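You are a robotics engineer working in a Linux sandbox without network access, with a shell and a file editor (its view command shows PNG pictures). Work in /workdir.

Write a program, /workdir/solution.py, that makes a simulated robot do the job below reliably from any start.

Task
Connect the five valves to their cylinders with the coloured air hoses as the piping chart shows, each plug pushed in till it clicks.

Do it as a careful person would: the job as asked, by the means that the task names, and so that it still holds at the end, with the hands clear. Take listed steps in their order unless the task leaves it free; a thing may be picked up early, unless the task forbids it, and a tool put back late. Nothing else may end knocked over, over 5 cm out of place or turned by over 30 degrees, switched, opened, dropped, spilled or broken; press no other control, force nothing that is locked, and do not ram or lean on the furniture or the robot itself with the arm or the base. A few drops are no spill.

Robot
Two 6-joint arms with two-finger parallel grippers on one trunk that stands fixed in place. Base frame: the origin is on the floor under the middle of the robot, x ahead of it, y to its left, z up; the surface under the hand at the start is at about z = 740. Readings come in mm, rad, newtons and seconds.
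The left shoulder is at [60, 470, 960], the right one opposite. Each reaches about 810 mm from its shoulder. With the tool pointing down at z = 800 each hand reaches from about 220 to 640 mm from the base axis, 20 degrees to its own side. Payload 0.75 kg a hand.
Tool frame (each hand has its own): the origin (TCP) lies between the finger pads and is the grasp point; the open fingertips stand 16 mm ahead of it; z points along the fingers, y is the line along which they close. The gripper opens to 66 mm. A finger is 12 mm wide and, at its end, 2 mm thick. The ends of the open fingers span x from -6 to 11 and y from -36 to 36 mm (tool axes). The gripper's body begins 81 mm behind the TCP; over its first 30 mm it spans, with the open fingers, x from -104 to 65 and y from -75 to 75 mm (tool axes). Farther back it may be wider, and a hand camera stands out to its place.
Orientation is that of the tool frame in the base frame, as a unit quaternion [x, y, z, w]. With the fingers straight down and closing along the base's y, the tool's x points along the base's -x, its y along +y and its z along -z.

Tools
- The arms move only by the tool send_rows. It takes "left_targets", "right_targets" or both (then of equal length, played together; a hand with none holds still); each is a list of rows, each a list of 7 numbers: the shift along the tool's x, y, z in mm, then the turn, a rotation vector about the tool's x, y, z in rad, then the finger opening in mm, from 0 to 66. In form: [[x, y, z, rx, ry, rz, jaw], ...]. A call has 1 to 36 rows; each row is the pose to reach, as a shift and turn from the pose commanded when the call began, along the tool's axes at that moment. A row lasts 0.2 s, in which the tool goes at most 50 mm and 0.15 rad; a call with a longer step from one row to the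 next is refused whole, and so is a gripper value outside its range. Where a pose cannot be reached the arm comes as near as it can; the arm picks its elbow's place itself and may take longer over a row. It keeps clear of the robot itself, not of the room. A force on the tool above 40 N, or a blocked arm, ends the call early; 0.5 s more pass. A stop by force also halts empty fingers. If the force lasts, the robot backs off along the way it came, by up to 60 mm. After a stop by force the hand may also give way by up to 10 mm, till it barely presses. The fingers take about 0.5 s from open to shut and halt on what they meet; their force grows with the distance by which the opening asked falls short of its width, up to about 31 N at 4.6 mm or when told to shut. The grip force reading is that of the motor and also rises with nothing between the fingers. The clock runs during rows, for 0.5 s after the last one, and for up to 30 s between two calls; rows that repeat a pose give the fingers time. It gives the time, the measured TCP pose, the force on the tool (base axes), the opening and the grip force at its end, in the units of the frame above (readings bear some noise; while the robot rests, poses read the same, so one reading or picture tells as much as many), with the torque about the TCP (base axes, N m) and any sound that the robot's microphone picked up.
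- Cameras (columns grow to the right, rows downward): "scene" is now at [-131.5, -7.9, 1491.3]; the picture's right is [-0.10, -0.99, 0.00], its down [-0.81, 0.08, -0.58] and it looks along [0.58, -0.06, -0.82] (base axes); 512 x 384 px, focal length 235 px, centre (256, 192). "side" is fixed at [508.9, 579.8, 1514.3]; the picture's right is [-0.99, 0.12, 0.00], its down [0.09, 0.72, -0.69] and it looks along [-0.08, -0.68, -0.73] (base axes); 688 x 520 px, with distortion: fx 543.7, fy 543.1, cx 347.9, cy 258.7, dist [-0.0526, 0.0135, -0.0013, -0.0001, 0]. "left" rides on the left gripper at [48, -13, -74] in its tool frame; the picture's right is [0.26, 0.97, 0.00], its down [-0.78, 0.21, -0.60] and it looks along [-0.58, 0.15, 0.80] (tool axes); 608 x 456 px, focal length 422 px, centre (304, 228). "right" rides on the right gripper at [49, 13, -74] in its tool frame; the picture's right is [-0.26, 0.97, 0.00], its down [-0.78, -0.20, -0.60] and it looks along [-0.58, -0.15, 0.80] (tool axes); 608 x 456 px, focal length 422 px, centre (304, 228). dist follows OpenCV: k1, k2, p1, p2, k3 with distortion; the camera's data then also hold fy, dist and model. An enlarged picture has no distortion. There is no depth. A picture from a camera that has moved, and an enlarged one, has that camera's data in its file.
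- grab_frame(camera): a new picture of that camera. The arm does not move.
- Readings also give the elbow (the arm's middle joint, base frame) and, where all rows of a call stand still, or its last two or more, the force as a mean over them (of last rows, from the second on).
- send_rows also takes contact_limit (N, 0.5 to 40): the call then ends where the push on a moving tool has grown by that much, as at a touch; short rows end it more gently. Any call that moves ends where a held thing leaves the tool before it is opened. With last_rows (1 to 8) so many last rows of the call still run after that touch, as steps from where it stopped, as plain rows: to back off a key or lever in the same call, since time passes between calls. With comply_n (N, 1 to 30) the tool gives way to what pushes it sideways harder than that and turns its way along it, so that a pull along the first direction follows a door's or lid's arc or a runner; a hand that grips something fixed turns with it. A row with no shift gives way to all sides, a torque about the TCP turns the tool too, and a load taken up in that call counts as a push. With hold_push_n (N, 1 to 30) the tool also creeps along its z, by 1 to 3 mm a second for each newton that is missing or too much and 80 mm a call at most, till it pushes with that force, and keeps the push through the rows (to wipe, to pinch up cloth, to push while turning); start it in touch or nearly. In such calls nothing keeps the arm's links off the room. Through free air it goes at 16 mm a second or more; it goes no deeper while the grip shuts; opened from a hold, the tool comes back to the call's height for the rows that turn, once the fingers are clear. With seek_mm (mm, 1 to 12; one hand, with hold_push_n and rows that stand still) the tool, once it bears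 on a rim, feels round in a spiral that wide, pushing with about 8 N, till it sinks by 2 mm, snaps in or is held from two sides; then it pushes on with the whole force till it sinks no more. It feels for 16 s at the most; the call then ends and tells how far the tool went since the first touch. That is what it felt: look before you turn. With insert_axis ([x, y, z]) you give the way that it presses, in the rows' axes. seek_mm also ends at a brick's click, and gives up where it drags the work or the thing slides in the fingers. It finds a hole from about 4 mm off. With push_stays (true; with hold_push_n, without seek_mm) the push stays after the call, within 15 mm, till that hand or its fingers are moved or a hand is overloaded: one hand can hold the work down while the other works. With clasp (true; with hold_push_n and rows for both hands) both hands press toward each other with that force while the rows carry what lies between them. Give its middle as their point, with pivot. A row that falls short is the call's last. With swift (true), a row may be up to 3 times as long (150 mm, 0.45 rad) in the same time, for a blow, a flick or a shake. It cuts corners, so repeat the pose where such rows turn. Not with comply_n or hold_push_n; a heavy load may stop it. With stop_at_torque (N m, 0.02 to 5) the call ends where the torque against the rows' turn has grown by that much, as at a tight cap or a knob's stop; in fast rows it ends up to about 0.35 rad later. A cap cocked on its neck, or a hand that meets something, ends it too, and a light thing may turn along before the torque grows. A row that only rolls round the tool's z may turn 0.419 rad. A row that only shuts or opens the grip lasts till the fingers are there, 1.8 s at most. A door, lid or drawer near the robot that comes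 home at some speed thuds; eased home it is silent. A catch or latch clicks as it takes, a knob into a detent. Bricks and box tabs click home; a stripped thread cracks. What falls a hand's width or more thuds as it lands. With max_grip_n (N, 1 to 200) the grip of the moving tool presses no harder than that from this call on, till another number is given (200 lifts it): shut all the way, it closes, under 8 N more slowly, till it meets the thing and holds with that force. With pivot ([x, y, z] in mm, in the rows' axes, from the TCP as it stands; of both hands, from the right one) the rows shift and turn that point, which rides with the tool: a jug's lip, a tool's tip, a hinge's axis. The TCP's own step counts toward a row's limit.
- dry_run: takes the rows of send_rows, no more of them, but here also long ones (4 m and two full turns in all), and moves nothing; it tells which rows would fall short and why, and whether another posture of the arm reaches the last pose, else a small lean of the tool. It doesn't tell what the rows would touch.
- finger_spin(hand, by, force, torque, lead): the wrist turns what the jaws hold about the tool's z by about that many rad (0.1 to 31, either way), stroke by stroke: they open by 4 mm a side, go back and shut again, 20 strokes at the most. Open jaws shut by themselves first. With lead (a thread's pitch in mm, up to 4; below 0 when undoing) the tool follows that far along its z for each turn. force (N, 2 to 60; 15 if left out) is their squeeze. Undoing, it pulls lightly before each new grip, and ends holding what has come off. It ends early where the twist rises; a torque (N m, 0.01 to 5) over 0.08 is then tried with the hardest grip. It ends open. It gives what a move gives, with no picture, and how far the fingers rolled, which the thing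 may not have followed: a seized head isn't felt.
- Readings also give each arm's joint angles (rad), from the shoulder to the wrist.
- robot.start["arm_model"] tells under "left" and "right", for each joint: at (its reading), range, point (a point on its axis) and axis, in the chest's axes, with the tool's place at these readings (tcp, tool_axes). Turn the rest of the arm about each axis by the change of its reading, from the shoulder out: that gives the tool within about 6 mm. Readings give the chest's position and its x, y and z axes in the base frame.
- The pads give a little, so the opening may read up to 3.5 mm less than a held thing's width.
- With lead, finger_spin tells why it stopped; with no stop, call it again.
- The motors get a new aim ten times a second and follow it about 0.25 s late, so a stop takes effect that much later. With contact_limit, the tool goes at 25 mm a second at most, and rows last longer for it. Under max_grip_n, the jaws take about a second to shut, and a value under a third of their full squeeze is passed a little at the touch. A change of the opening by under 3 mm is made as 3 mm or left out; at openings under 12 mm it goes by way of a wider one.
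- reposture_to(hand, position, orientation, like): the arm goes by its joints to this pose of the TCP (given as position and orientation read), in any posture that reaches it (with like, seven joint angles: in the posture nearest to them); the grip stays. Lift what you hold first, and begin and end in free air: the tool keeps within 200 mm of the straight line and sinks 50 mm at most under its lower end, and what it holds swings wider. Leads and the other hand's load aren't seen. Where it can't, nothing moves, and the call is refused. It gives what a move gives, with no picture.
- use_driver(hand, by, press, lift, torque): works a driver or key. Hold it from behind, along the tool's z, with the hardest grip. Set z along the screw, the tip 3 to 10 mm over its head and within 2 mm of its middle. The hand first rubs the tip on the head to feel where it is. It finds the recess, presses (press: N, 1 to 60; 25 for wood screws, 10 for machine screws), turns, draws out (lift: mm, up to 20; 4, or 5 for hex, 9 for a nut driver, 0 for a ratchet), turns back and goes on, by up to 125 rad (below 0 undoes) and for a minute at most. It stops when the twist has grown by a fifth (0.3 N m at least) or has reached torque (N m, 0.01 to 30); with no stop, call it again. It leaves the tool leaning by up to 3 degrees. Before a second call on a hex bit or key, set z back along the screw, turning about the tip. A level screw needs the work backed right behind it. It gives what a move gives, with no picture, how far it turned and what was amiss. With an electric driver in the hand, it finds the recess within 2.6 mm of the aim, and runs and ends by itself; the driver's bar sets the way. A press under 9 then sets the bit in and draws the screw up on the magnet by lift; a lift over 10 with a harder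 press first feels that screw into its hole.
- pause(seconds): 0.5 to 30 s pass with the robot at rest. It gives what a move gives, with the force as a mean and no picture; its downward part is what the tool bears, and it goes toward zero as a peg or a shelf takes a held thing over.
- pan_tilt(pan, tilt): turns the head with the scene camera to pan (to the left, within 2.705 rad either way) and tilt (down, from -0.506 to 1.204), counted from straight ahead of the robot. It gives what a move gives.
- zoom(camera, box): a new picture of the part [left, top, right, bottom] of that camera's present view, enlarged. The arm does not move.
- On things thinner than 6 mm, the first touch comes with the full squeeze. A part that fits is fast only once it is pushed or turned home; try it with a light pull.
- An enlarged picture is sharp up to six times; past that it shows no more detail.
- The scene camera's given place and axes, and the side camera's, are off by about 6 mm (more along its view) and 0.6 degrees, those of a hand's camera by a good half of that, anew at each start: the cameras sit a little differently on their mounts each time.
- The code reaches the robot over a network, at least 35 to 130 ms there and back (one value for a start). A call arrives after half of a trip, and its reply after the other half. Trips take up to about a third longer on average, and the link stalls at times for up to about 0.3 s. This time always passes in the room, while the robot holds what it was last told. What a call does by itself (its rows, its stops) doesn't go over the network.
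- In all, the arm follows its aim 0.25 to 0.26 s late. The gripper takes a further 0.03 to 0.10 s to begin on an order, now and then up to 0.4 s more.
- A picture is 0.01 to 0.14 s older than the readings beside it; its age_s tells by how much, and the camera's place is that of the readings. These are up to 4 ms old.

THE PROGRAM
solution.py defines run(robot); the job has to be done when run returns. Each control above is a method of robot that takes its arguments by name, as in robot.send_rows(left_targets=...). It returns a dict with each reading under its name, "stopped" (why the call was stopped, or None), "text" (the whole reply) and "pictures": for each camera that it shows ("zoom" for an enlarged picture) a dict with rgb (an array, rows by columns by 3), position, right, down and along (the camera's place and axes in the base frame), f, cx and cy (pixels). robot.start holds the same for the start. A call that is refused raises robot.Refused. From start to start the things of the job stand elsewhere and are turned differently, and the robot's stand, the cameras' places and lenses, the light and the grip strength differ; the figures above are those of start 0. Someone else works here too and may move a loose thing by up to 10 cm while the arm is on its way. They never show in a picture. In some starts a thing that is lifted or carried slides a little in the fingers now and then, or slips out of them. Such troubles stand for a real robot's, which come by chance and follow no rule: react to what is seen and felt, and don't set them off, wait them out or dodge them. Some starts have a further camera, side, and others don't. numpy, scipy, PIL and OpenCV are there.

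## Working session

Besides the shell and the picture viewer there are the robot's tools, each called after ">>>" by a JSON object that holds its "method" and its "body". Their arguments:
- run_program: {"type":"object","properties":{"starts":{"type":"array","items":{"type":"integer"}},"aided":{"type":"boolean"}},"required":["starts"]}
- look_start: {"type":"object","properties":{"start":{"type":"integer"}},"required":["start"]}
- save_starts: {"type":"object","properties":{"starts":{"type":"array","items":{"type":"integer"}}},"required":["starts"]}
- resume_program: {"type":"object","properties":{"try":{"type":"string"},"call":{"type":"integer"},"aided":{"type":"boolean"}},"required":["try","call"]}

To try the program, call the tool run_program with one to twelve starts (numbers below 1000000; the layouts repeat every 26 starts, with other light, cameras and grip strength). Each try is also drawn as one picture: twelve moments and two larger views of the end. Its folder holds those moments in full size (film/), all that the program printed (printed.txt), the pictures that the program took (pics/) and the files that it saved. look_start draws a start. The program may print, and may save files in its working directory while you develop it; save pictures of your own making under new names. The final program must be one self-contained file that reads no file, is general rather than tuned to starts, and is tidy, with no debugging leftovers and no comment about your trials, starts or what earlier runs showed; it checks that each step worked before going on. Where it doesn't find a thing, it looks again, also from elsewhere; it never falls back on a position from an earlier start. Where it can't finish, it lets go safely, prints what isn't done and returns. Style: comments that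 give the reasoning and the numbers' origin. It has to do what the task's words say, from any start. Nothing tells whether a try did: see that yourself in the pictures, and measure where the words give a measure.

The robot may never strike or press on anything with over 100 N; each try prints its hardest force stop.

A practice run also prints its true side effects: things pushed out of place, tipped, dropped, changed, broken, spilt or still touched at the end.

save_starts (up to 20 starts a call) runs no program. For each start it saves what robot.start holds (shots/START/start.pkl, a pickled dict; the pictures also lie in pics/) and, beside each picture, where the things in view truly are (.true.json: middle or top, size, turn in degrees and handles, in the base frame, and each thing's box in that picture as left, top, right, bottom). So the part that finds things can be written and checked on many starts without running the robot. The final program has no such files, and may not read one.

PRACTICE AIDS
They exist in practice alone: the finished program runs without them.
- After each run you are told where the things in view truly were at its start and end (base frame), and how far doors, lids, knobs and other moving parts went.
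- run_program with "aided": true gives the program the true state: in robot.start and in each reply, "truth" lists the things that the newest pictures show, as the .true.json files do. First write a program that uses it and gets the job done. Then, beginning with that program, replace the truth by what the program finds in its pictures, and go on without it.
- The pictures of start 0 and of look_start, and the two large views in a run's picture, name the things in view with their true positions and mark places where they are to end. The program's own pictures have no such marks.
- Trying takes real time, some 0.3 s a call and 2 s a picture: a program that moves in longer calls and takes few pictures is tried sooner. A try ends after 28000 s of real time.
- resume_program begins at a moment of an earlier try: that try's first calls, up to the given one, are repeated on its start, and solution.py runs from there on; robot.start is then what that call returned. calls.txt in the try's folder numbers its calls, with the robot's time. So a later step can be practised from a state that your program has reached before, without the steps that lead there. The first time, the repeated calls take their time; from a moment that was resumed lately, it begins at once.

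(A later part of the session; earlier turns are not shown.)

View /workdir/v/a.png

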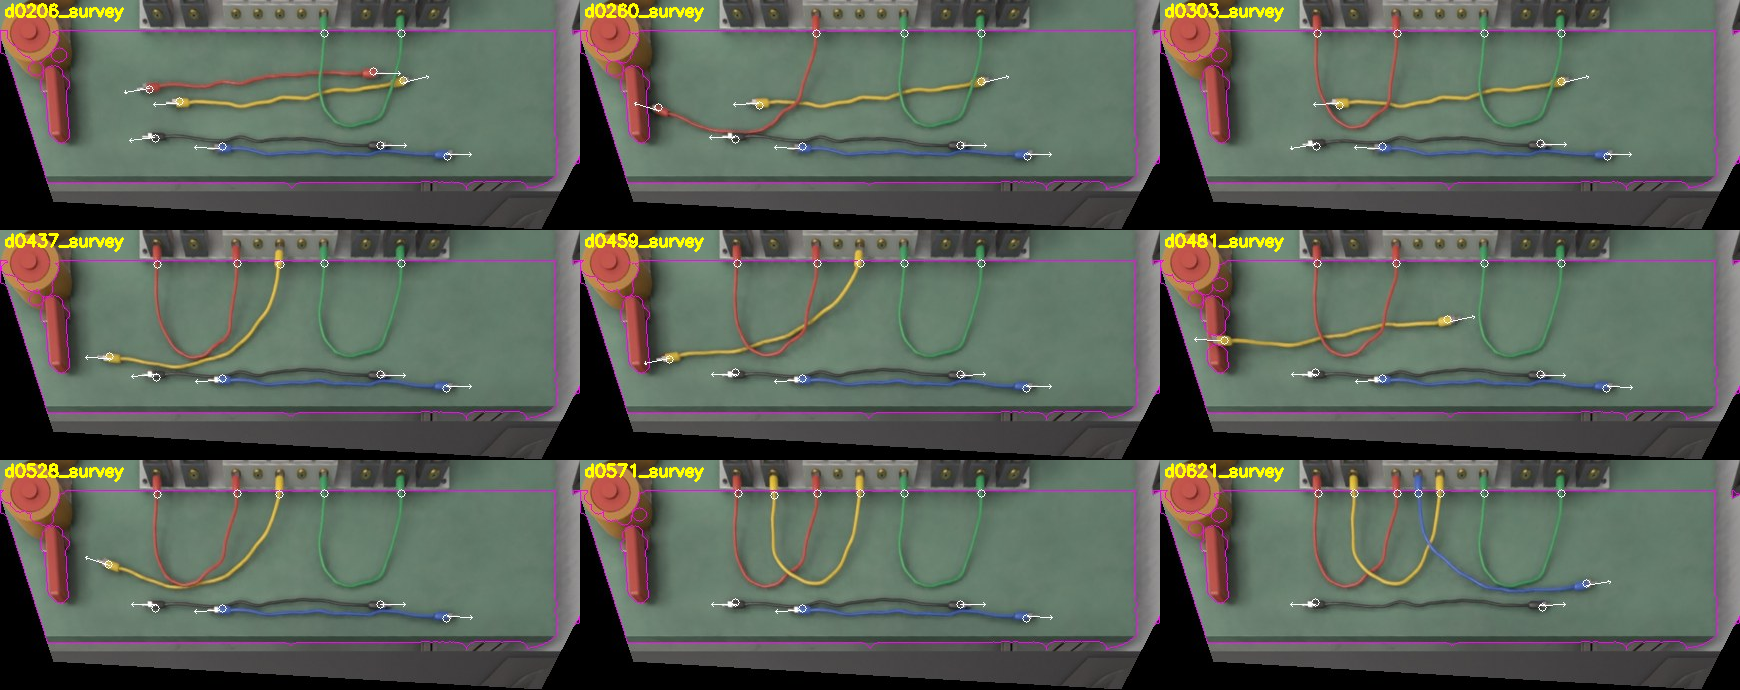

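```bash
cd /workdir && wc -l src/*.py
```

```text
   122 src/dev.py
   162 src/p1_geometry.py
   197 src/p2_vision.py
   252 src/p3_models.py
   239 src/p4_scene.py
   260 src/p5_hand.py
   256 src/p6_plan.py
   633 src/p7_job.py
    29 src/x1.py
    17 src/x2.py
     2 src/x3.py
  2169 total
```

```bash
cd /workdir && cat src/p4_scene.py
```

```text
# ---------------------------------------------------------------- the head camera

def top_view(views, to_camera, xs, ys, z):
    """The pictures laid on a level plane, rows along X and columns along Y, and which one shows each place."""
    grid = np.stack(np.meshgrid(xs, ys, [z], indexing='ij'), -1)[:, :, 0]
    points = apply(to_camera, grid)
    pixels = [view.pixels(points) for view in views]
    margins = np.array([view.margin(uv) for view, uv in zip(views, pixels)])
    source = np.where(margins.max(0) > 1, margins.argmax(0), -1)
    image = np.zeros(grid.shape, np.float32)
    for i, (view, uv) in enumerate(zip(views, pixels)):
        image[source == i] = sample(view.rgb, uv)[source == i]
    return image, source


def locate_rack(views, bench_z):
    """The rack's pose in the base frame and the head camera's in the rack's, or None."""
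    camera, height = views[0].pose, bench_z - BENCH
    xs, ys = np.arange(330., 760), np.arange(-650., 600)
    image, _ = top_view(views, inverse(camera), xs, ys, height)
    r, g, b = cv2.split(np.log(image + 10))
    brass = np.clip(np.minimum(r, g) - b - .2, 0, .4)
    # A ring is brass with none above, below or beside it, which a yellow hose cannot mimic.
    spot = cv2.blur(brass, (15, 15))
    around = [np.roll(spot, k, axis) for axis in (0, 1) for k in (-20, 20)]
    spot = np.clip(spot - np.max(around, 0), 0, .12)
    guesses = []
    for yaw in np.arange(-20, 20.1, 1) * DEG:
        votes = sum(np.roll(spot, np.round([y * np.sin(yaw), -y * np.cos(yaw)]).astype(int), (0, 1)) for y in PORT_Y)
        i, j = np.unravel_index(votes.argmax(), votes.shape)
        guesses.append((votes.max(), yaw, xs[i], ys[j]))
    _, yaw, x, y = max(guesses)
    rough = frame(spin(Z, yaw), (x, y, height))
    # The rack stands level on the bench; the camera is off by some 6 mm and 0.6 degrees.
    place = lambda e: rough @ nudge([e[6], e[7], 0, 0, 0, e[8]])
    prior = np.diag(np.array([6, 6, 10, .6 * DEG, .6 * DEG, .6 * DEG, 30, 30, 5 * DEG]) ** 2)
    fit = Fit(views, rack_edges, lambda e: nudge(e[:6]) @ inverse(camera) @ place(e), prior, [6, 4, 3, 2, 2])
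    return (place(fit.x), inverse(fit.pose)) if fit.share > .6 else None


def zoom_tiles(robot, whole, corners):
    """Enlarged pictures, side by side and overlapping, that cover some points of the base frame."""
    uv = whole.pixels(apply(inverse(whole.pose), corners))
    low, high = np.maximum(uv.min(0), 0), np.minimum(uv.max(0), whole.size)
    height = high[1] - low[1]
    width = min(height * 4 / 3, high[0] - low[0])
    count = int(np.ceil((high[0] - low[0] - 20) / (width - 20)))
    boxes = [[left, low[1], left + width, high[1]] for left in np.linspace(low[0], high[0] - width, count)]
    return [zoom(robot, 'scene', b) for b in boxes]


def grab(robot, camera):
    return View(robot.grab_frame(camera=camera)['pictures'][camera])


def zoom(robot, camera, edges):
    return View(robot.zoom(camera=camera, box=[int(round(e)) for e in edges])['pictures']['zoom'])


def sheets(view, column):
    """Boxes round the upper part of the sheets of warm white paper in a picture, those near a column first."""
    r, g, b = cv2.split(np.log(view.rgb + 10))
    bright = np.minimum(g, b) > np.percentile(g, 95) - .45
    warmth = r - b - np.percentile((r - b)[bright], 25)
    found = []
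    for rank, mask in enumerate([bright & (warmth > level) for level in (.07, .11, .04)]
                                + [g > np.percentile(g, 95) - .15]):
        mask = cv2.morphologyEx(np.uint8(mask), cv2.MORPH_OPEN, np.ones((2, 2)))
        for outline in cv2.findContours(mask, cv2.RETR_EXTERNAL, cv2.CHAIN_APPROX_SIMPLE)[0]:
            x, y, w, h = cv2.boundingRect(outline)
            if 60 < min(w, h) and max(w, h) < 220:
                edges = np.clip([x - 5, y - 3, x + w + 5, y + (w + 10) * .75 - 3], 0, np.tile(view.size, 2))
                found.append((abs(x + w / 2 - column) > w, rank, tuple(edges)))
    return [edges for _, _, edges in sorted(found)]


# The shares of red, green and blue that each of the chart's inks takes from the paper.
INKS = {'red': (.2, .75, .72), 'blue': (.77, .6, .15), 'yellow': (.08, .22, .8), 'green': (.8, .4, .62),
        'black': (.82, .8, .78)}


def read_chart(view):
    """The hose colour for each port, or None.

    The chart draws the ten parts as a row of boxes in the order in which they stand on the rack,
    and each hose as a line of its colour that hangs from two boxes. A cut just under the boxes
    therefore meets ten thin strokes; all cuts that do so vote.
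    """
    paper = cv2.blur(cv2.dilate(view.rgb, np.ones((41, 41))), (41, 41))
    ink = 1 - view.rgb / (paper + 1)
    inks = np.array([unit(share) for share in INKS.values()])
    columns, votes = np.arange(view.size[0]), collections.Counter()
    for slope, row in itertools.product(np.arange(-.2, .21, .02), range(0, view.size[1], 3)):
        cut = ink[np.clip(row + slope * (columns - columns.mean()), 0, view.size[1] - 1).astype(int), columns]
        flips = np.flatnonzero(np.diff(np.r_[0, cut.max(1) > .45, 0])).reshape(-1, 2)
        strokes = [cut[a:b].mean(0) for a, b in flips if 1 < b - a < 13 and cut[a:b].max() > .55]
        if len(strokes) == len(PORTS):
            colours = tuple(list(INKS)[(inks @ stroke).argmax()] for stroke in strokes)
            if len({colours[port] for port in VALVES}) == 5 and all(colours.count(c) == 2 for c in INKS):
                votes[colours] += 1
    colours, count = max(votes.items(), key=lambda vote: vote[1], default=(None, 0))
    return colours if count >= max(3, .7 * votes.total()) else None


class Survey:
    """What lies on the bench now, from the head camera's pictures; `camera` is its pose in the rack's frame."""

    XS, YS = np.arange(-400., 60, 2), np.arange(-600., 560, 2)

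    def __init__(self, views, camera):
        self.views, self.T = views, inverse(camera)
        self.image, source = top_view(views, self.T, self.XS, self.YS, LYING)
        self.grid = np.stack(np.meshgrid(self.XS, self.YS, [LYING], indexing='ij'), -1)[:, :, 0]
        self.bench = np.median(self.image[(source >= 0) & (abs(self.grid[..., 0] + 120) < 100)
                                          & (abs(self.grid[..., 1]) < 350)], 0)
        self.map_bench(source >= 0)
        self.lines = {colour: self.trace(colour) for colour in COLOURS}
        self.plugs = {colour: self.find(colour) for colour in COLOURS}
        self.over = {colour: self.covers(colour) for colour in COLOURS}

    def map_bench(self, seen):
        """Tells open bench, with whatever thin things lie on it, from bulky things and the void round it."""
        r, g, b = cv2.split(np.log((self.image + 10) / (self.bench + 10)))
        green = seen & (abs(g - r) < .14) & (abs(g - b) < .14)
        likes = likeness(self.image, self.bench)
        # Hoses and plugs are under 25 mm thick, and side by side they are still not one colour.
        disc = cv2.getStructuringElement(cv2.MORPH_ELLIPSE, (13, 13))
        thick = lambda mask: cv2.morphologyEx(np.uint8(mask), cv2.MORPH_OPEN, disc) > 0
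        self.hoses = {c: (like > .5) & ~thick(like > .5) for c, like in likes.items()}
        bulky = thick(~green & ~np.any(list(self.hoses.values()), 0))
        self.open = ~bulky & (self.grid[..., 0] < 0)
        for c in COLOURS:
            self.hoses[c] &= (cv2.erode(np.uint8(~bulky), np.ones((3, 3))) > 0) & (self.grid[..., 0] < -2)
        rack = (self.grid[..., 0] > -14) & (self.grid[..., 1] > -400) & (self.grid[..., 1] < 340)
        void = np.minimum.accumulate(bulky)  # all that is before the bench's front edge
        # Each place's distance from things that stand on the bench, and from these or the bench's edges.
        self.things, self.foreign = (cv2.distanceTransform(np.uint8(~bulky | rack | spared), cv2.DIST_L2, 3) * 2
                                     for spared in (void, False))
        self.right_end = self.YS[(green & self.open).sum(0) > 10].min()

    def value(self, image, points):
        """A map's values at points of the rack's frame."""
        uv = np.stack([points[..., 1] - self.YS[0], points[..., 0] - self.XS[0]], -1) / 2 + .5
        return sample(np.float32(image), uv)

    def trace(self, colour):
        """The middle line of what shows of a hose, as points 5 mm apart; it may pass under other hoses."""
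        grown = lambda colours, size: cv2.dilate(np.uint8(sum(self.hoses[c] for c in colours)), np.ones((size, size))) > 0
        own = self.hoses[colour] & (self.foreign > 12)
        if colour == 'black':  # the shaded side of any hose looks black, and so does the shadow by a bulky thing
            own &= ~grown(set(COLOURS) - {colour}, 5) & (self.things > 26)
        _, labels, stats, _ = cv2.connectedComponentsWithStats(np.uint8(own))
        ways = grown(COLOURS, 5)
        points, areas = self.grid[ways], (stats[labels, cv2.CC_STAT_AREA] * own)[ways]
        if not (areas > 40).any():
            return np.zeros((0, 3))
        # The start is the largest piece of the hose; a lone shadow by a foreign thing is not taken for it.
        tree, own, groups = KDTree(points), areas > 8, cv2.connectedComponents(np.uint8(ways))[1][ways]
        sure = own & (self.foreign[ways] > 30)
        end = (areas * (1 + 100 * sure * (groups == np.bincount(groups, sure).argmax()))).argmax()
        graph = tree.sparse_distance_matrix(tree, 3, output_type='coo_matrix').multiply(np.where(own, 1, 12)).tocsr()
        # The place farthest along the hose from any of its points is an end, and from there the other end.
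        for _ in range(2):
            cost, before = dijkstra(graph, indices=end, return_predecessors=True)
            gains = np.linalg.norm(points - points[np.maximum(before, 0)], axis=1) * np.where(own, 1, -.4)
            gone = np.zeros(len(points))
            for i in np.argsort(cost)[1:np.isfinite(cost).sum()]:
                gone[i] = gone[before[i]] + gains[i]
            end = gone.argmax()
        path = [end]
        while before[path[-1]] >= 0:
            path.append(before[path[-1]])
        line = np.array([np.average(points[near], 0, own[near] + .01) for near in tree.query_ball_point(points[path], 9)])
        along = np.r_[0, np.linalg.norm(np.diff(line, axis=0), axis=1).cumsum()]
        return np.array([np.interp(np.arange(0, along[-1] + 1, 5), along, values) for values in line.T]).T

    def covers(self, colour):
        """The hoses that lie on top of this one: where they pass, its colour is missing from its line."""
        line, others = self.lines[colour], set(COLOURS) - {colour}
        line = np.linspace(line[:-1], line[1:], 3, endpoint=False).reshape(-1, 3)
        if len(line):
            shown = ~np.any([self.hoses[c] for c in others], 0) if colour == 'black' else self.hoses[colour]
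            line = line[self.value(shown, line) < .3]
        return {c for c in others if (np.linalg.norm(line[:, None] - self.lines[c], axis=2) < 6).any()}

    def find(self, colour):
        """The loose plugs of a colour, best first; one that shows less clearly counts only at an end of its hose."""
        core = (cv2.blur(np.float32(self.hoses[colour]), (5, 5)) > .7) & (self.things > 12) & (self.grid[..., 0] < -18)
        plugs = []
        for view in self.views:
            like = likeness(view.rgb, self.bench)[colour]
            for score, plug in find_plugs(view, self.T, like, self.grid[core], np.arange(0, 360, 6) * DEG):
                margin = view.margin(view.pixels(apply(self.T @ plug, [[-40, 0, 0], [25, 0, 0]]))).min()
                plugs.append((score + min(margin, 0) / 50, plug))
        kept, line = [], self.lines[colour]
        for score, plug in sorted(plugs, key=lambda found: -found[0]):
            sleeve = apply(plug, GRIP * X)
            ends = [end for end in (line, line[::-1]) if len(line) > 12 and np.linalg.norm(end[0] - sleeve) < 28]
            if ends and (ends[0][0] - ends[0][10]) @ plug[:3, 0] < 0:  # a plug points away from its hose
                plug = plug @ frame(spin(Z, np.pi), 2 * GRIP * X)
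            if score > (1 if ends else 1.25) and all(np.linalg.norm(sleeve - apply(k, GRIP * X)) > 22 for k in kept):
                kept.append(plug)
        return kept

    def shows_plug(self, port, colour):
        """Whether a port holds a sleeve of the colour. Black is told by the brass that it hides under the bore."""
        alongs, height = ((HEX_FRONT,), -6.5) if colour == 'black' else (range(-20, -3, 2), 0)
        points = apply(self.T @ seat(port), list(itertools.product(alongs, (-3, 0, 3), (height,))))
        view = max(self.views, key=lambda view: view.margin(view.pixels(points)).min())
        rgb = sample(view.rgb, view.pixels(points))
        r, g, b = np.log(rgb.mean(0) + 10)
        return min(r, g) - b < .1 if colour == 'black' else likeness(rgb, self.bench)[colour].mean() > .25

    def clearance(self, points):
        """The least distance of points from the foreign things on the bench and from the bench's right end.

        Such things are taken to be up to 70 mm high and to fill all that they cover in the picture.
        """
        low = points[points[:, 2] < BENCH + 70]
        eye = inverse(self.T)[:3, 3]
        shadows = eye + (low - eye) * ((LYING - eye[2]) / (low[:, 2:] - eye[2]))
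        return min(self.value(self.things, shadows).min() if len(low) else 99, points[:, 1].min() - self.right_end)

    def near(self, points, colours):
        """How near these hoses come to a point, or to any of several."""
        return cdist(np.vstack([self.lines[c] for c in colours] + [1000 * Z]), np.atleast_2d(points)).min(initial=1000)

    def finger_room(self, plug, colours):
        """How near (mm) the middle lines of these hoses come to where the fingers grip a plug.

        Another plug counts as two hoses side by side, and the fingers are narrow along the plug.
        """
        flanks = np.mgrid[-18:19:6, -5:6:10, 0:1].reshape(3, -1).T
        others = [self.lines[c] for c in colours] + [apply(p, flanks) for c in colours for p in self.plugs[c]]
        others = apply(inverse(plug), np.vstack(others + [1000 * Z])) - GRIP * X
        others[:, 0] = np.maximum(abs(others[:, 0]) - 5, 0) * 2
        return np.linalg.norm(others, axis=1).min()
```

```bash
cd /workdir && cat src/p6_plan.py
```

```text
# ---------------------------------------------------------------- keeping clear, and choosing grips

# Leant this far, the housing on the gripper's back stays in front of the cylinders' heads,
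# and the camera looks at the port from just above the plug.
LEAN = 40 * DEG
OVERHEAD = BENCH + 100  # the fingertips then clear the hoses, which arch up to 50 mm from their ports
OPENING = 27.  # leaves 5 mm beside the sleeve, and passes between seated plugs


def skin(xs, ys, zs, pitch=14):
    """Points over a box."""
    axes = [np.linspace(a, b, int(abs(b - a) / pitch) + 2) for a, b in (xs, ys, zs)]
    grid = np.stack(np.meshgrid(*axes, indexing='ij'), -1)
    inner = np.zeros(grid.shape[:3], bool)
    inner[1:-1, 1:-1, 1:-1] = True
    return grid[~inner]


# The gripper in the tool's axes: rail, motor and wrist, housing, camera; and one finger, y from its pad.
BODY = np.vstack([skin((-28, 28), (-75, 75), (-81, -108)), skin((-32, 32), (-38, 38), (-108, -270), 22),
                  skin((-105, -28), (-22, 22), (-97, -138)), skin((38, 65), (-25, 25), (-72, -98))])
DIGIT = np.vstack([FINGER[:3] + (FINGER[[5, 4, 3]] - FINGER[:3]) * share for share in np.arange(0, 1.1, .25)]
                  + [skin((-24, 28), (0, 36), (-45, -81), 18)])


def gripper_points(gap):
    finger = DIGIT + gap / 2 * Y
    return np.vstack([finger, finger * (1, -1, 1), BODY])


def rack_clearance(points):
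    outside = np.maximum(np.maximum(RACK_BOXES[:, 0] - points[:, None], points[:, None] - RACK_BOXES[:, 1]), 0)
    return np.sqrt((outside ** 2).sum(-1).min())


def clearance(hand, T, gap, survey):
    """The gripper's least distance from the rack, from foreign things and from the robot's own base plate."""
    points = apply(T, gripper_points(gap))
    base = apply(hand.rack, points)
    plate = np.maximum(base[:, 0] - 178, base[:, 2] - 843).min()  # the robot lets it come no nearer than this
    near = points[points[:, 0] > -40]
    return min(rack_clearance(near) if len(near) else 40, survey.clearance(points), plate)


def elbow_clearance(hand, q, survey):
    """The elbow's distance from the wall at the bench's right end; the arm is some 100 mm thick there."""
    return apply(inverse(hand.rack), hand.arm.chain(q)[1][2])[1] - survey.right_end - 50


def level(plug):
    """A plug's frame without its roll."""
    return frame(spin(Z, heading(plug)) @ spin(Y, -np.arcsin(np.clip(plug[2, 0], -1, 1))), plug[:3, 3])


class Grip:
    """A way to hold a plug by its sleeve: the tool's lean and roll, facing the tip or (backward) the hose."""

    def __init__(self, lean, roll, backward=False):
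        self.lean, self.roll, self.backward = lean, roll, backward
        # The pads reach past the sleeve's axis until the lower fingertip is at the bench.
        down = np.array([np.sin(lean), 0, np.cos(lean)])
        past = (8 - 7 * abs(np.sin(roll))) / np.cos(roll)
        tip, along = np.array([4.1, 0, 14.5]), np.array([.1, 0, 1])  # the pad's middle line
        touch = tip + along * ((FINGER[:3] @ down).max() - past - tip @ down) / (along @ down)
        R = tool_turn(np.pi * backward, lean, roll)
        self.tool = frame(R, GRIP * X - R @ touch)  # in the plug's frame

    def poses(self, plug):
        """Where the tool looks from afar, where it looks from just above, and where it grips."""
        T = level(plug) @ self.tool
        back = -spin(Z, heading(plug) + np.pi * self.backward)[:, 0] * (.3 + self.lean)
        return shifted(T, 62 * back + 55 * Z), shifted(T, 11 * back + 22 * Z), T

    def cost(self, hand, plug, survey, spare=0.):
        """How awkward this grip is here, or None if it cannot be had; `spare` asks for more room."""
        poses, facing = self.poses(plug), wrap(heading(plug) + np.pi * self.backward)
        q = hand.angles(poses[2])
        room = min(hand.arm.room(q), hand.room(poses[0]))
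        # The last joint follows the waist and the heading. Past its end it would have to unwind and kink the hose.
        if room < .04 + spare / 100 or abs(facing) > 140 * DEG or abs(q[5] - q[0] - hand.sign * facing) > np.pi:
            return None
        clear = min(clearance(hand, T, OPENING, survey) for T in poses[::-2])
        if clear < 5 + spare:
            return None
        return abs(self.roll) / DEG + 5 * self.backward + 200 * max(0, .15 - room) + 2 * max(0, 14 - clear)


PLUGGING_GRIPS = [Grip(LEAN, roll * DEG) for roll in (0, -12, 12, -24, 24)]
MOVING_GRIPS = [Grip(lean * DEG, roll * DEG, backward) for roll in (0, -18, 18, -36, 36)
                for backward in (False, True) for lean in (20, 40, 0)]
# A bare hose is only 6 mm high, so both fingertips have to come down flat on the bench.
HOSE_GRIPS = [Grip(lean * DEG, 0, backward) for lean in (0, 15) for backward in (False, True)]


def best_grip(grips, hand, plug, survey, spare=0., tried=()):
    """(cost, grip), or None. Grips that were tried in vain give way to others."""
    best = None
    for grip in grips:
        cost = grip.cost(hand, plug, survey, spare)
        if cost is not None:
            best = min(best or (np.inf, None), (cost + 30 * tried.count(grip), grip), key=lambda choice: choice[0])
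            if best[0] < 6:
                break
    return best


def unrolled(held):
    """A held plug's frame (in the tool's) rolled so that its y lies along the tool's."""
    z = unit(np.cross(held[:3, 0], Y))
    return frame(np.c_[held[:3, 0], np.cross(z, held[:3, 0]), z], held[:3, 3])


def centred(held):
    """A held plug's frame as the pads leave it: midway between them, and parallel to them."""
    axis = unit(held[:3, 0] * (1, 0, 1))
    return frame(np.c_[axis, Y, np.cross(axis, Y)], held[:3, 3] * (1, 0, 1))


def offering(held, tip, roll):
    """The tool's pose that holds the plug along X with its tip at a point."""
    return frame(spin(X, roll), np.asarray(tip) - TIP * X) @ inverse(unrolled(held))


def port_roll(hand, held, port):
    """(cost, roll): the least roll about the port's axis at which the arm can push a held plug home."""
    best = None
    for roll in np.array([0, -6, 6, -12, 12, -18, 18, -24, 24, -32, 32]) * DEG:
        first, home = (offering(held, (x, PORT_Y[port], 0), roll) for x in (-55, 14))
        angles = [hand.angles(first), hand.angles(home)]
        room, clear = min(map(hand.arm.room, angles)), rack_clearance(apply(home, BODY))
        if room > .04 and clear > 2 and not unwinds(*[hand.q] * (hand.held is not None), *angles):
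            cost = abs(roll) / DEG + 300 * max(0, .16 - room) + 3 * max(0, 10 - clear)
            best = min(best or (cost, roll), (cost, roll))
    return best


def route(hand, waypoints):
    """Joint angles along straight lines through poses, bending the line where it is hard to follow."""
    angles, start, end = [], hand.pose(), hand.angles(waypoints[-1])
    if hand.arm.room(end) < -.02:
        return None
    for goal in waypoints:
        way = numbers(inverse(start) @ goal)
        count = int(max(np.linalg.norm(way[:3]) / 75, np.linalg.norm(way[3:]) / .35)) + 1
        line = [hand.angles(between(start, goal, (i + 1) / count)) for i in range(count)]
        angles += [q for q in line[:-1] if hand.arm.room(q) > .08] + line[-1:]
        start = goal
    # A wrist joint that would pass its end and come back stays on this side of it.
    return [q for q in angles if (abs(q - hand.q) + abs(q - end) - abs(end - hand.q)).max() < np.pi]


def route_clearance(hand, angles, survey, gap, loaded):
    """The least clearance on the way, leaving out the first 15 mm, where the tool is known to be free."""
    least, last, start = 99., hand.q, hand.pose()[:3, 3]
    for q in angles:
        count = int(abs(q - last).max() / .07) + 1
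        for i in range(count):
            now = last + (q - last) * (i + 1) / count
            T = hand.pose(now)
            if np.linalg.norm(T[:3, 3] - start) > 15:
                points = apply(T, np.vstack([gripper_points(gap)[::3], loaded]))
                least = min(least, clearance(hand, T, gap, survey), points[:, 2].min() - BENCH - 10,
                            rack_clearance(points[-len(loaded):]), elbow_clearance(hand, now, survey))
        last = q
    return least


def travel(hand, goal, survey, held=None, pace=1.):
    """Goes to a pose over the top of all hoses, and higher or farther from the rack if need be."""
    start = hand.pose()
    loaded = np.zeros((1, 3)) if held is None else apply(held, [[TIP, 0, 0], [0, 0, 0]])
    gap = max(hand.gap, hand.jaw)
    wanted = min(14., clearance(hand, goal, gap, survey) - 3, clearance(hand, start, gap, survey))
    best = None
    detours = ((0, 0), (0, -100), (50, -100), (50, -160), (130, -120), (130, -200), (220, -150))
    for rise, back in detours if held is None else detours[:4]:  # the higher ones would tear a plug from the fingers
        raised = [frame(T[:3, :3], (min(T[0, 3], back), T[1, 3], max(T[2, 3], OVERHEAD + rise))) for T in (start, goal)]
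        stops = [T for T, end in zip(raised, (start, goal)) if abs(T - end).max() > 8 and hand.room(T) > 0]
        angles = route(hand, stops + [goal])
        if angles is None or held is not None and unwinds(hand.q, *angles):
            break
        clear = route_clearance(hand, angles, survey, gap, loaded)
        if best is None or clear > best[0] + 1:
            best = clear, angles
        if clear >= wanted:
            break
    if best is None or best[0] < min(3., wanted):
        raise Setback('no clear way')
    hand.follow(best[1], pace)
    if np.linalg.norm(hand.pose()[:3, 3] - goal[:3, 3]) > 25:  # a free arm arrives within 10 mm
        raise Setback('something holds the hand back')


# ---------------------------------------------------------------- carrying a loose hose
# A stage is a place for the held plug: x, y, height over the bench, heading and dip in degrees.
# A hose is stiff. It leaves the plug straight, and its other end hangs some 120 mm behind and 390 mm lower.

HANG = 490.  # from this height the other end clears all that lies on the bench
# Where a hose can end that makes a quarter turn from its port: how awkward it is, x, and how far to the side.
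FAR_PLACES = ((0, -150, 340), (8, -125, 345), (12, -150, 300), (20, -175, 335), (25, -130, 270))
PLAIN_HOLD = inverse(PLUGGING_GRIPS[0].tool)


def carrying(held, stage):
    x, y, height, yaw, dip = stage
    return frame(spin(Z, yaw * DEG) @ spin(Y, dip * DEG), (x, y, BENCH + height)) @ inverse(unrolled(held))


def can_carry(hand, held, stage, survey):
    q = hand.angles(carrying(held, stage))
    return hand.arm.room(q) > .1 and elbow_clearance(hand, q, survey) > 14


def lowering(hand, held, port, far, survey):
    """The stages that set a hanging hose's other end down at `far` and lay it from there toward a port, or None.

    The plug points along the bench until the hose lies, for the bench is shallower than a hose is long.
    """
    s, y, stages = hand.sign, PORT_Y[port], []
    for stage in ((far[0] + 17, far[1] - s * 120, HANG, -s * 82, 0), (far[0] + 17, far[1] - s * 120, 415, -s * 82, 0),
                  (far[0] * .7, far[1] - s * 330, 268, -s * 67, 10),
                  (-80, y + s * max(s * (far[1] - y) - 370, -60), 156, -s * 32, 10)):
        # An arm at full stretch stays a little to its own side, and lower for that.
        nearby = (stage + k * np.array([0, s * 15, -8, 0, 0]) for k in range(1 if stage[2] > 400 else 5))
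        stages.append(next((near for near in nearby if can_carry(hand, held, near, survey)), None))
    return None if any(stage is None for stage in stages) else stages


def hoisting(hand, held, plug, top, survey):
    """The stages that draw a hose up along its own line, which shifts no other, and turn it in the air to `top`."""
    s, (x, y, _) = hand.sign, apply(plug, 200 * X)
    drawn = np.array([np.clip(x, -185, -100), s * min(s * y, 460), 150, heading(plug) / DEG, 0])
    above = np.r_[drawn[:2], HANG, drawn[3:]]
    up = next((stage for stage in np.linspace(above, top, 26) if can_carry(hand, held, stage, survey)), top)
    stages = [drawn, up] if can_carry(hand, held, drawn, survey) else [up]
    if s * up[3] > 0:  # the hose swings round behind the plug, so it turns near the rack
        halfway = up + (top - up) * up[3] / (up[3] - top[3])
        stages.append(np.r_[-90, halfway[1:]])
    return stages + [top]


def quarter_turn(handle, port, side, along):
    """Places through which a hand swings a hose from its port round to one side, holding it `along` mm out.

    It first draws the hose in and up, which brings an end that hangs over the bench's edge above the bench.
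    """
    radius = min(125, (along - 50) / (np.pi / 2))
    last = np.array([-50 - radius, side * (along - 50 - radius * (np.pi / 2 - 1)), 0])
    mouth = np.array([0, PORT_Y[port], LYING])
    turn = wrap(side * 102 * DEG - heading(handle))
    place = lambda point, share: frame(spin(Z, heading(handle) + share * turn), mouth + point)
    first, up = handle[:3, 3] - mouth, .65 * along * Z
    return [place(.65 * first + up, 0), place(.33 * (first + last) + up, .6), place(.7 * last + up, 1),
            place(.9 * last + .4 * up, 1), place(last, 1)]
```

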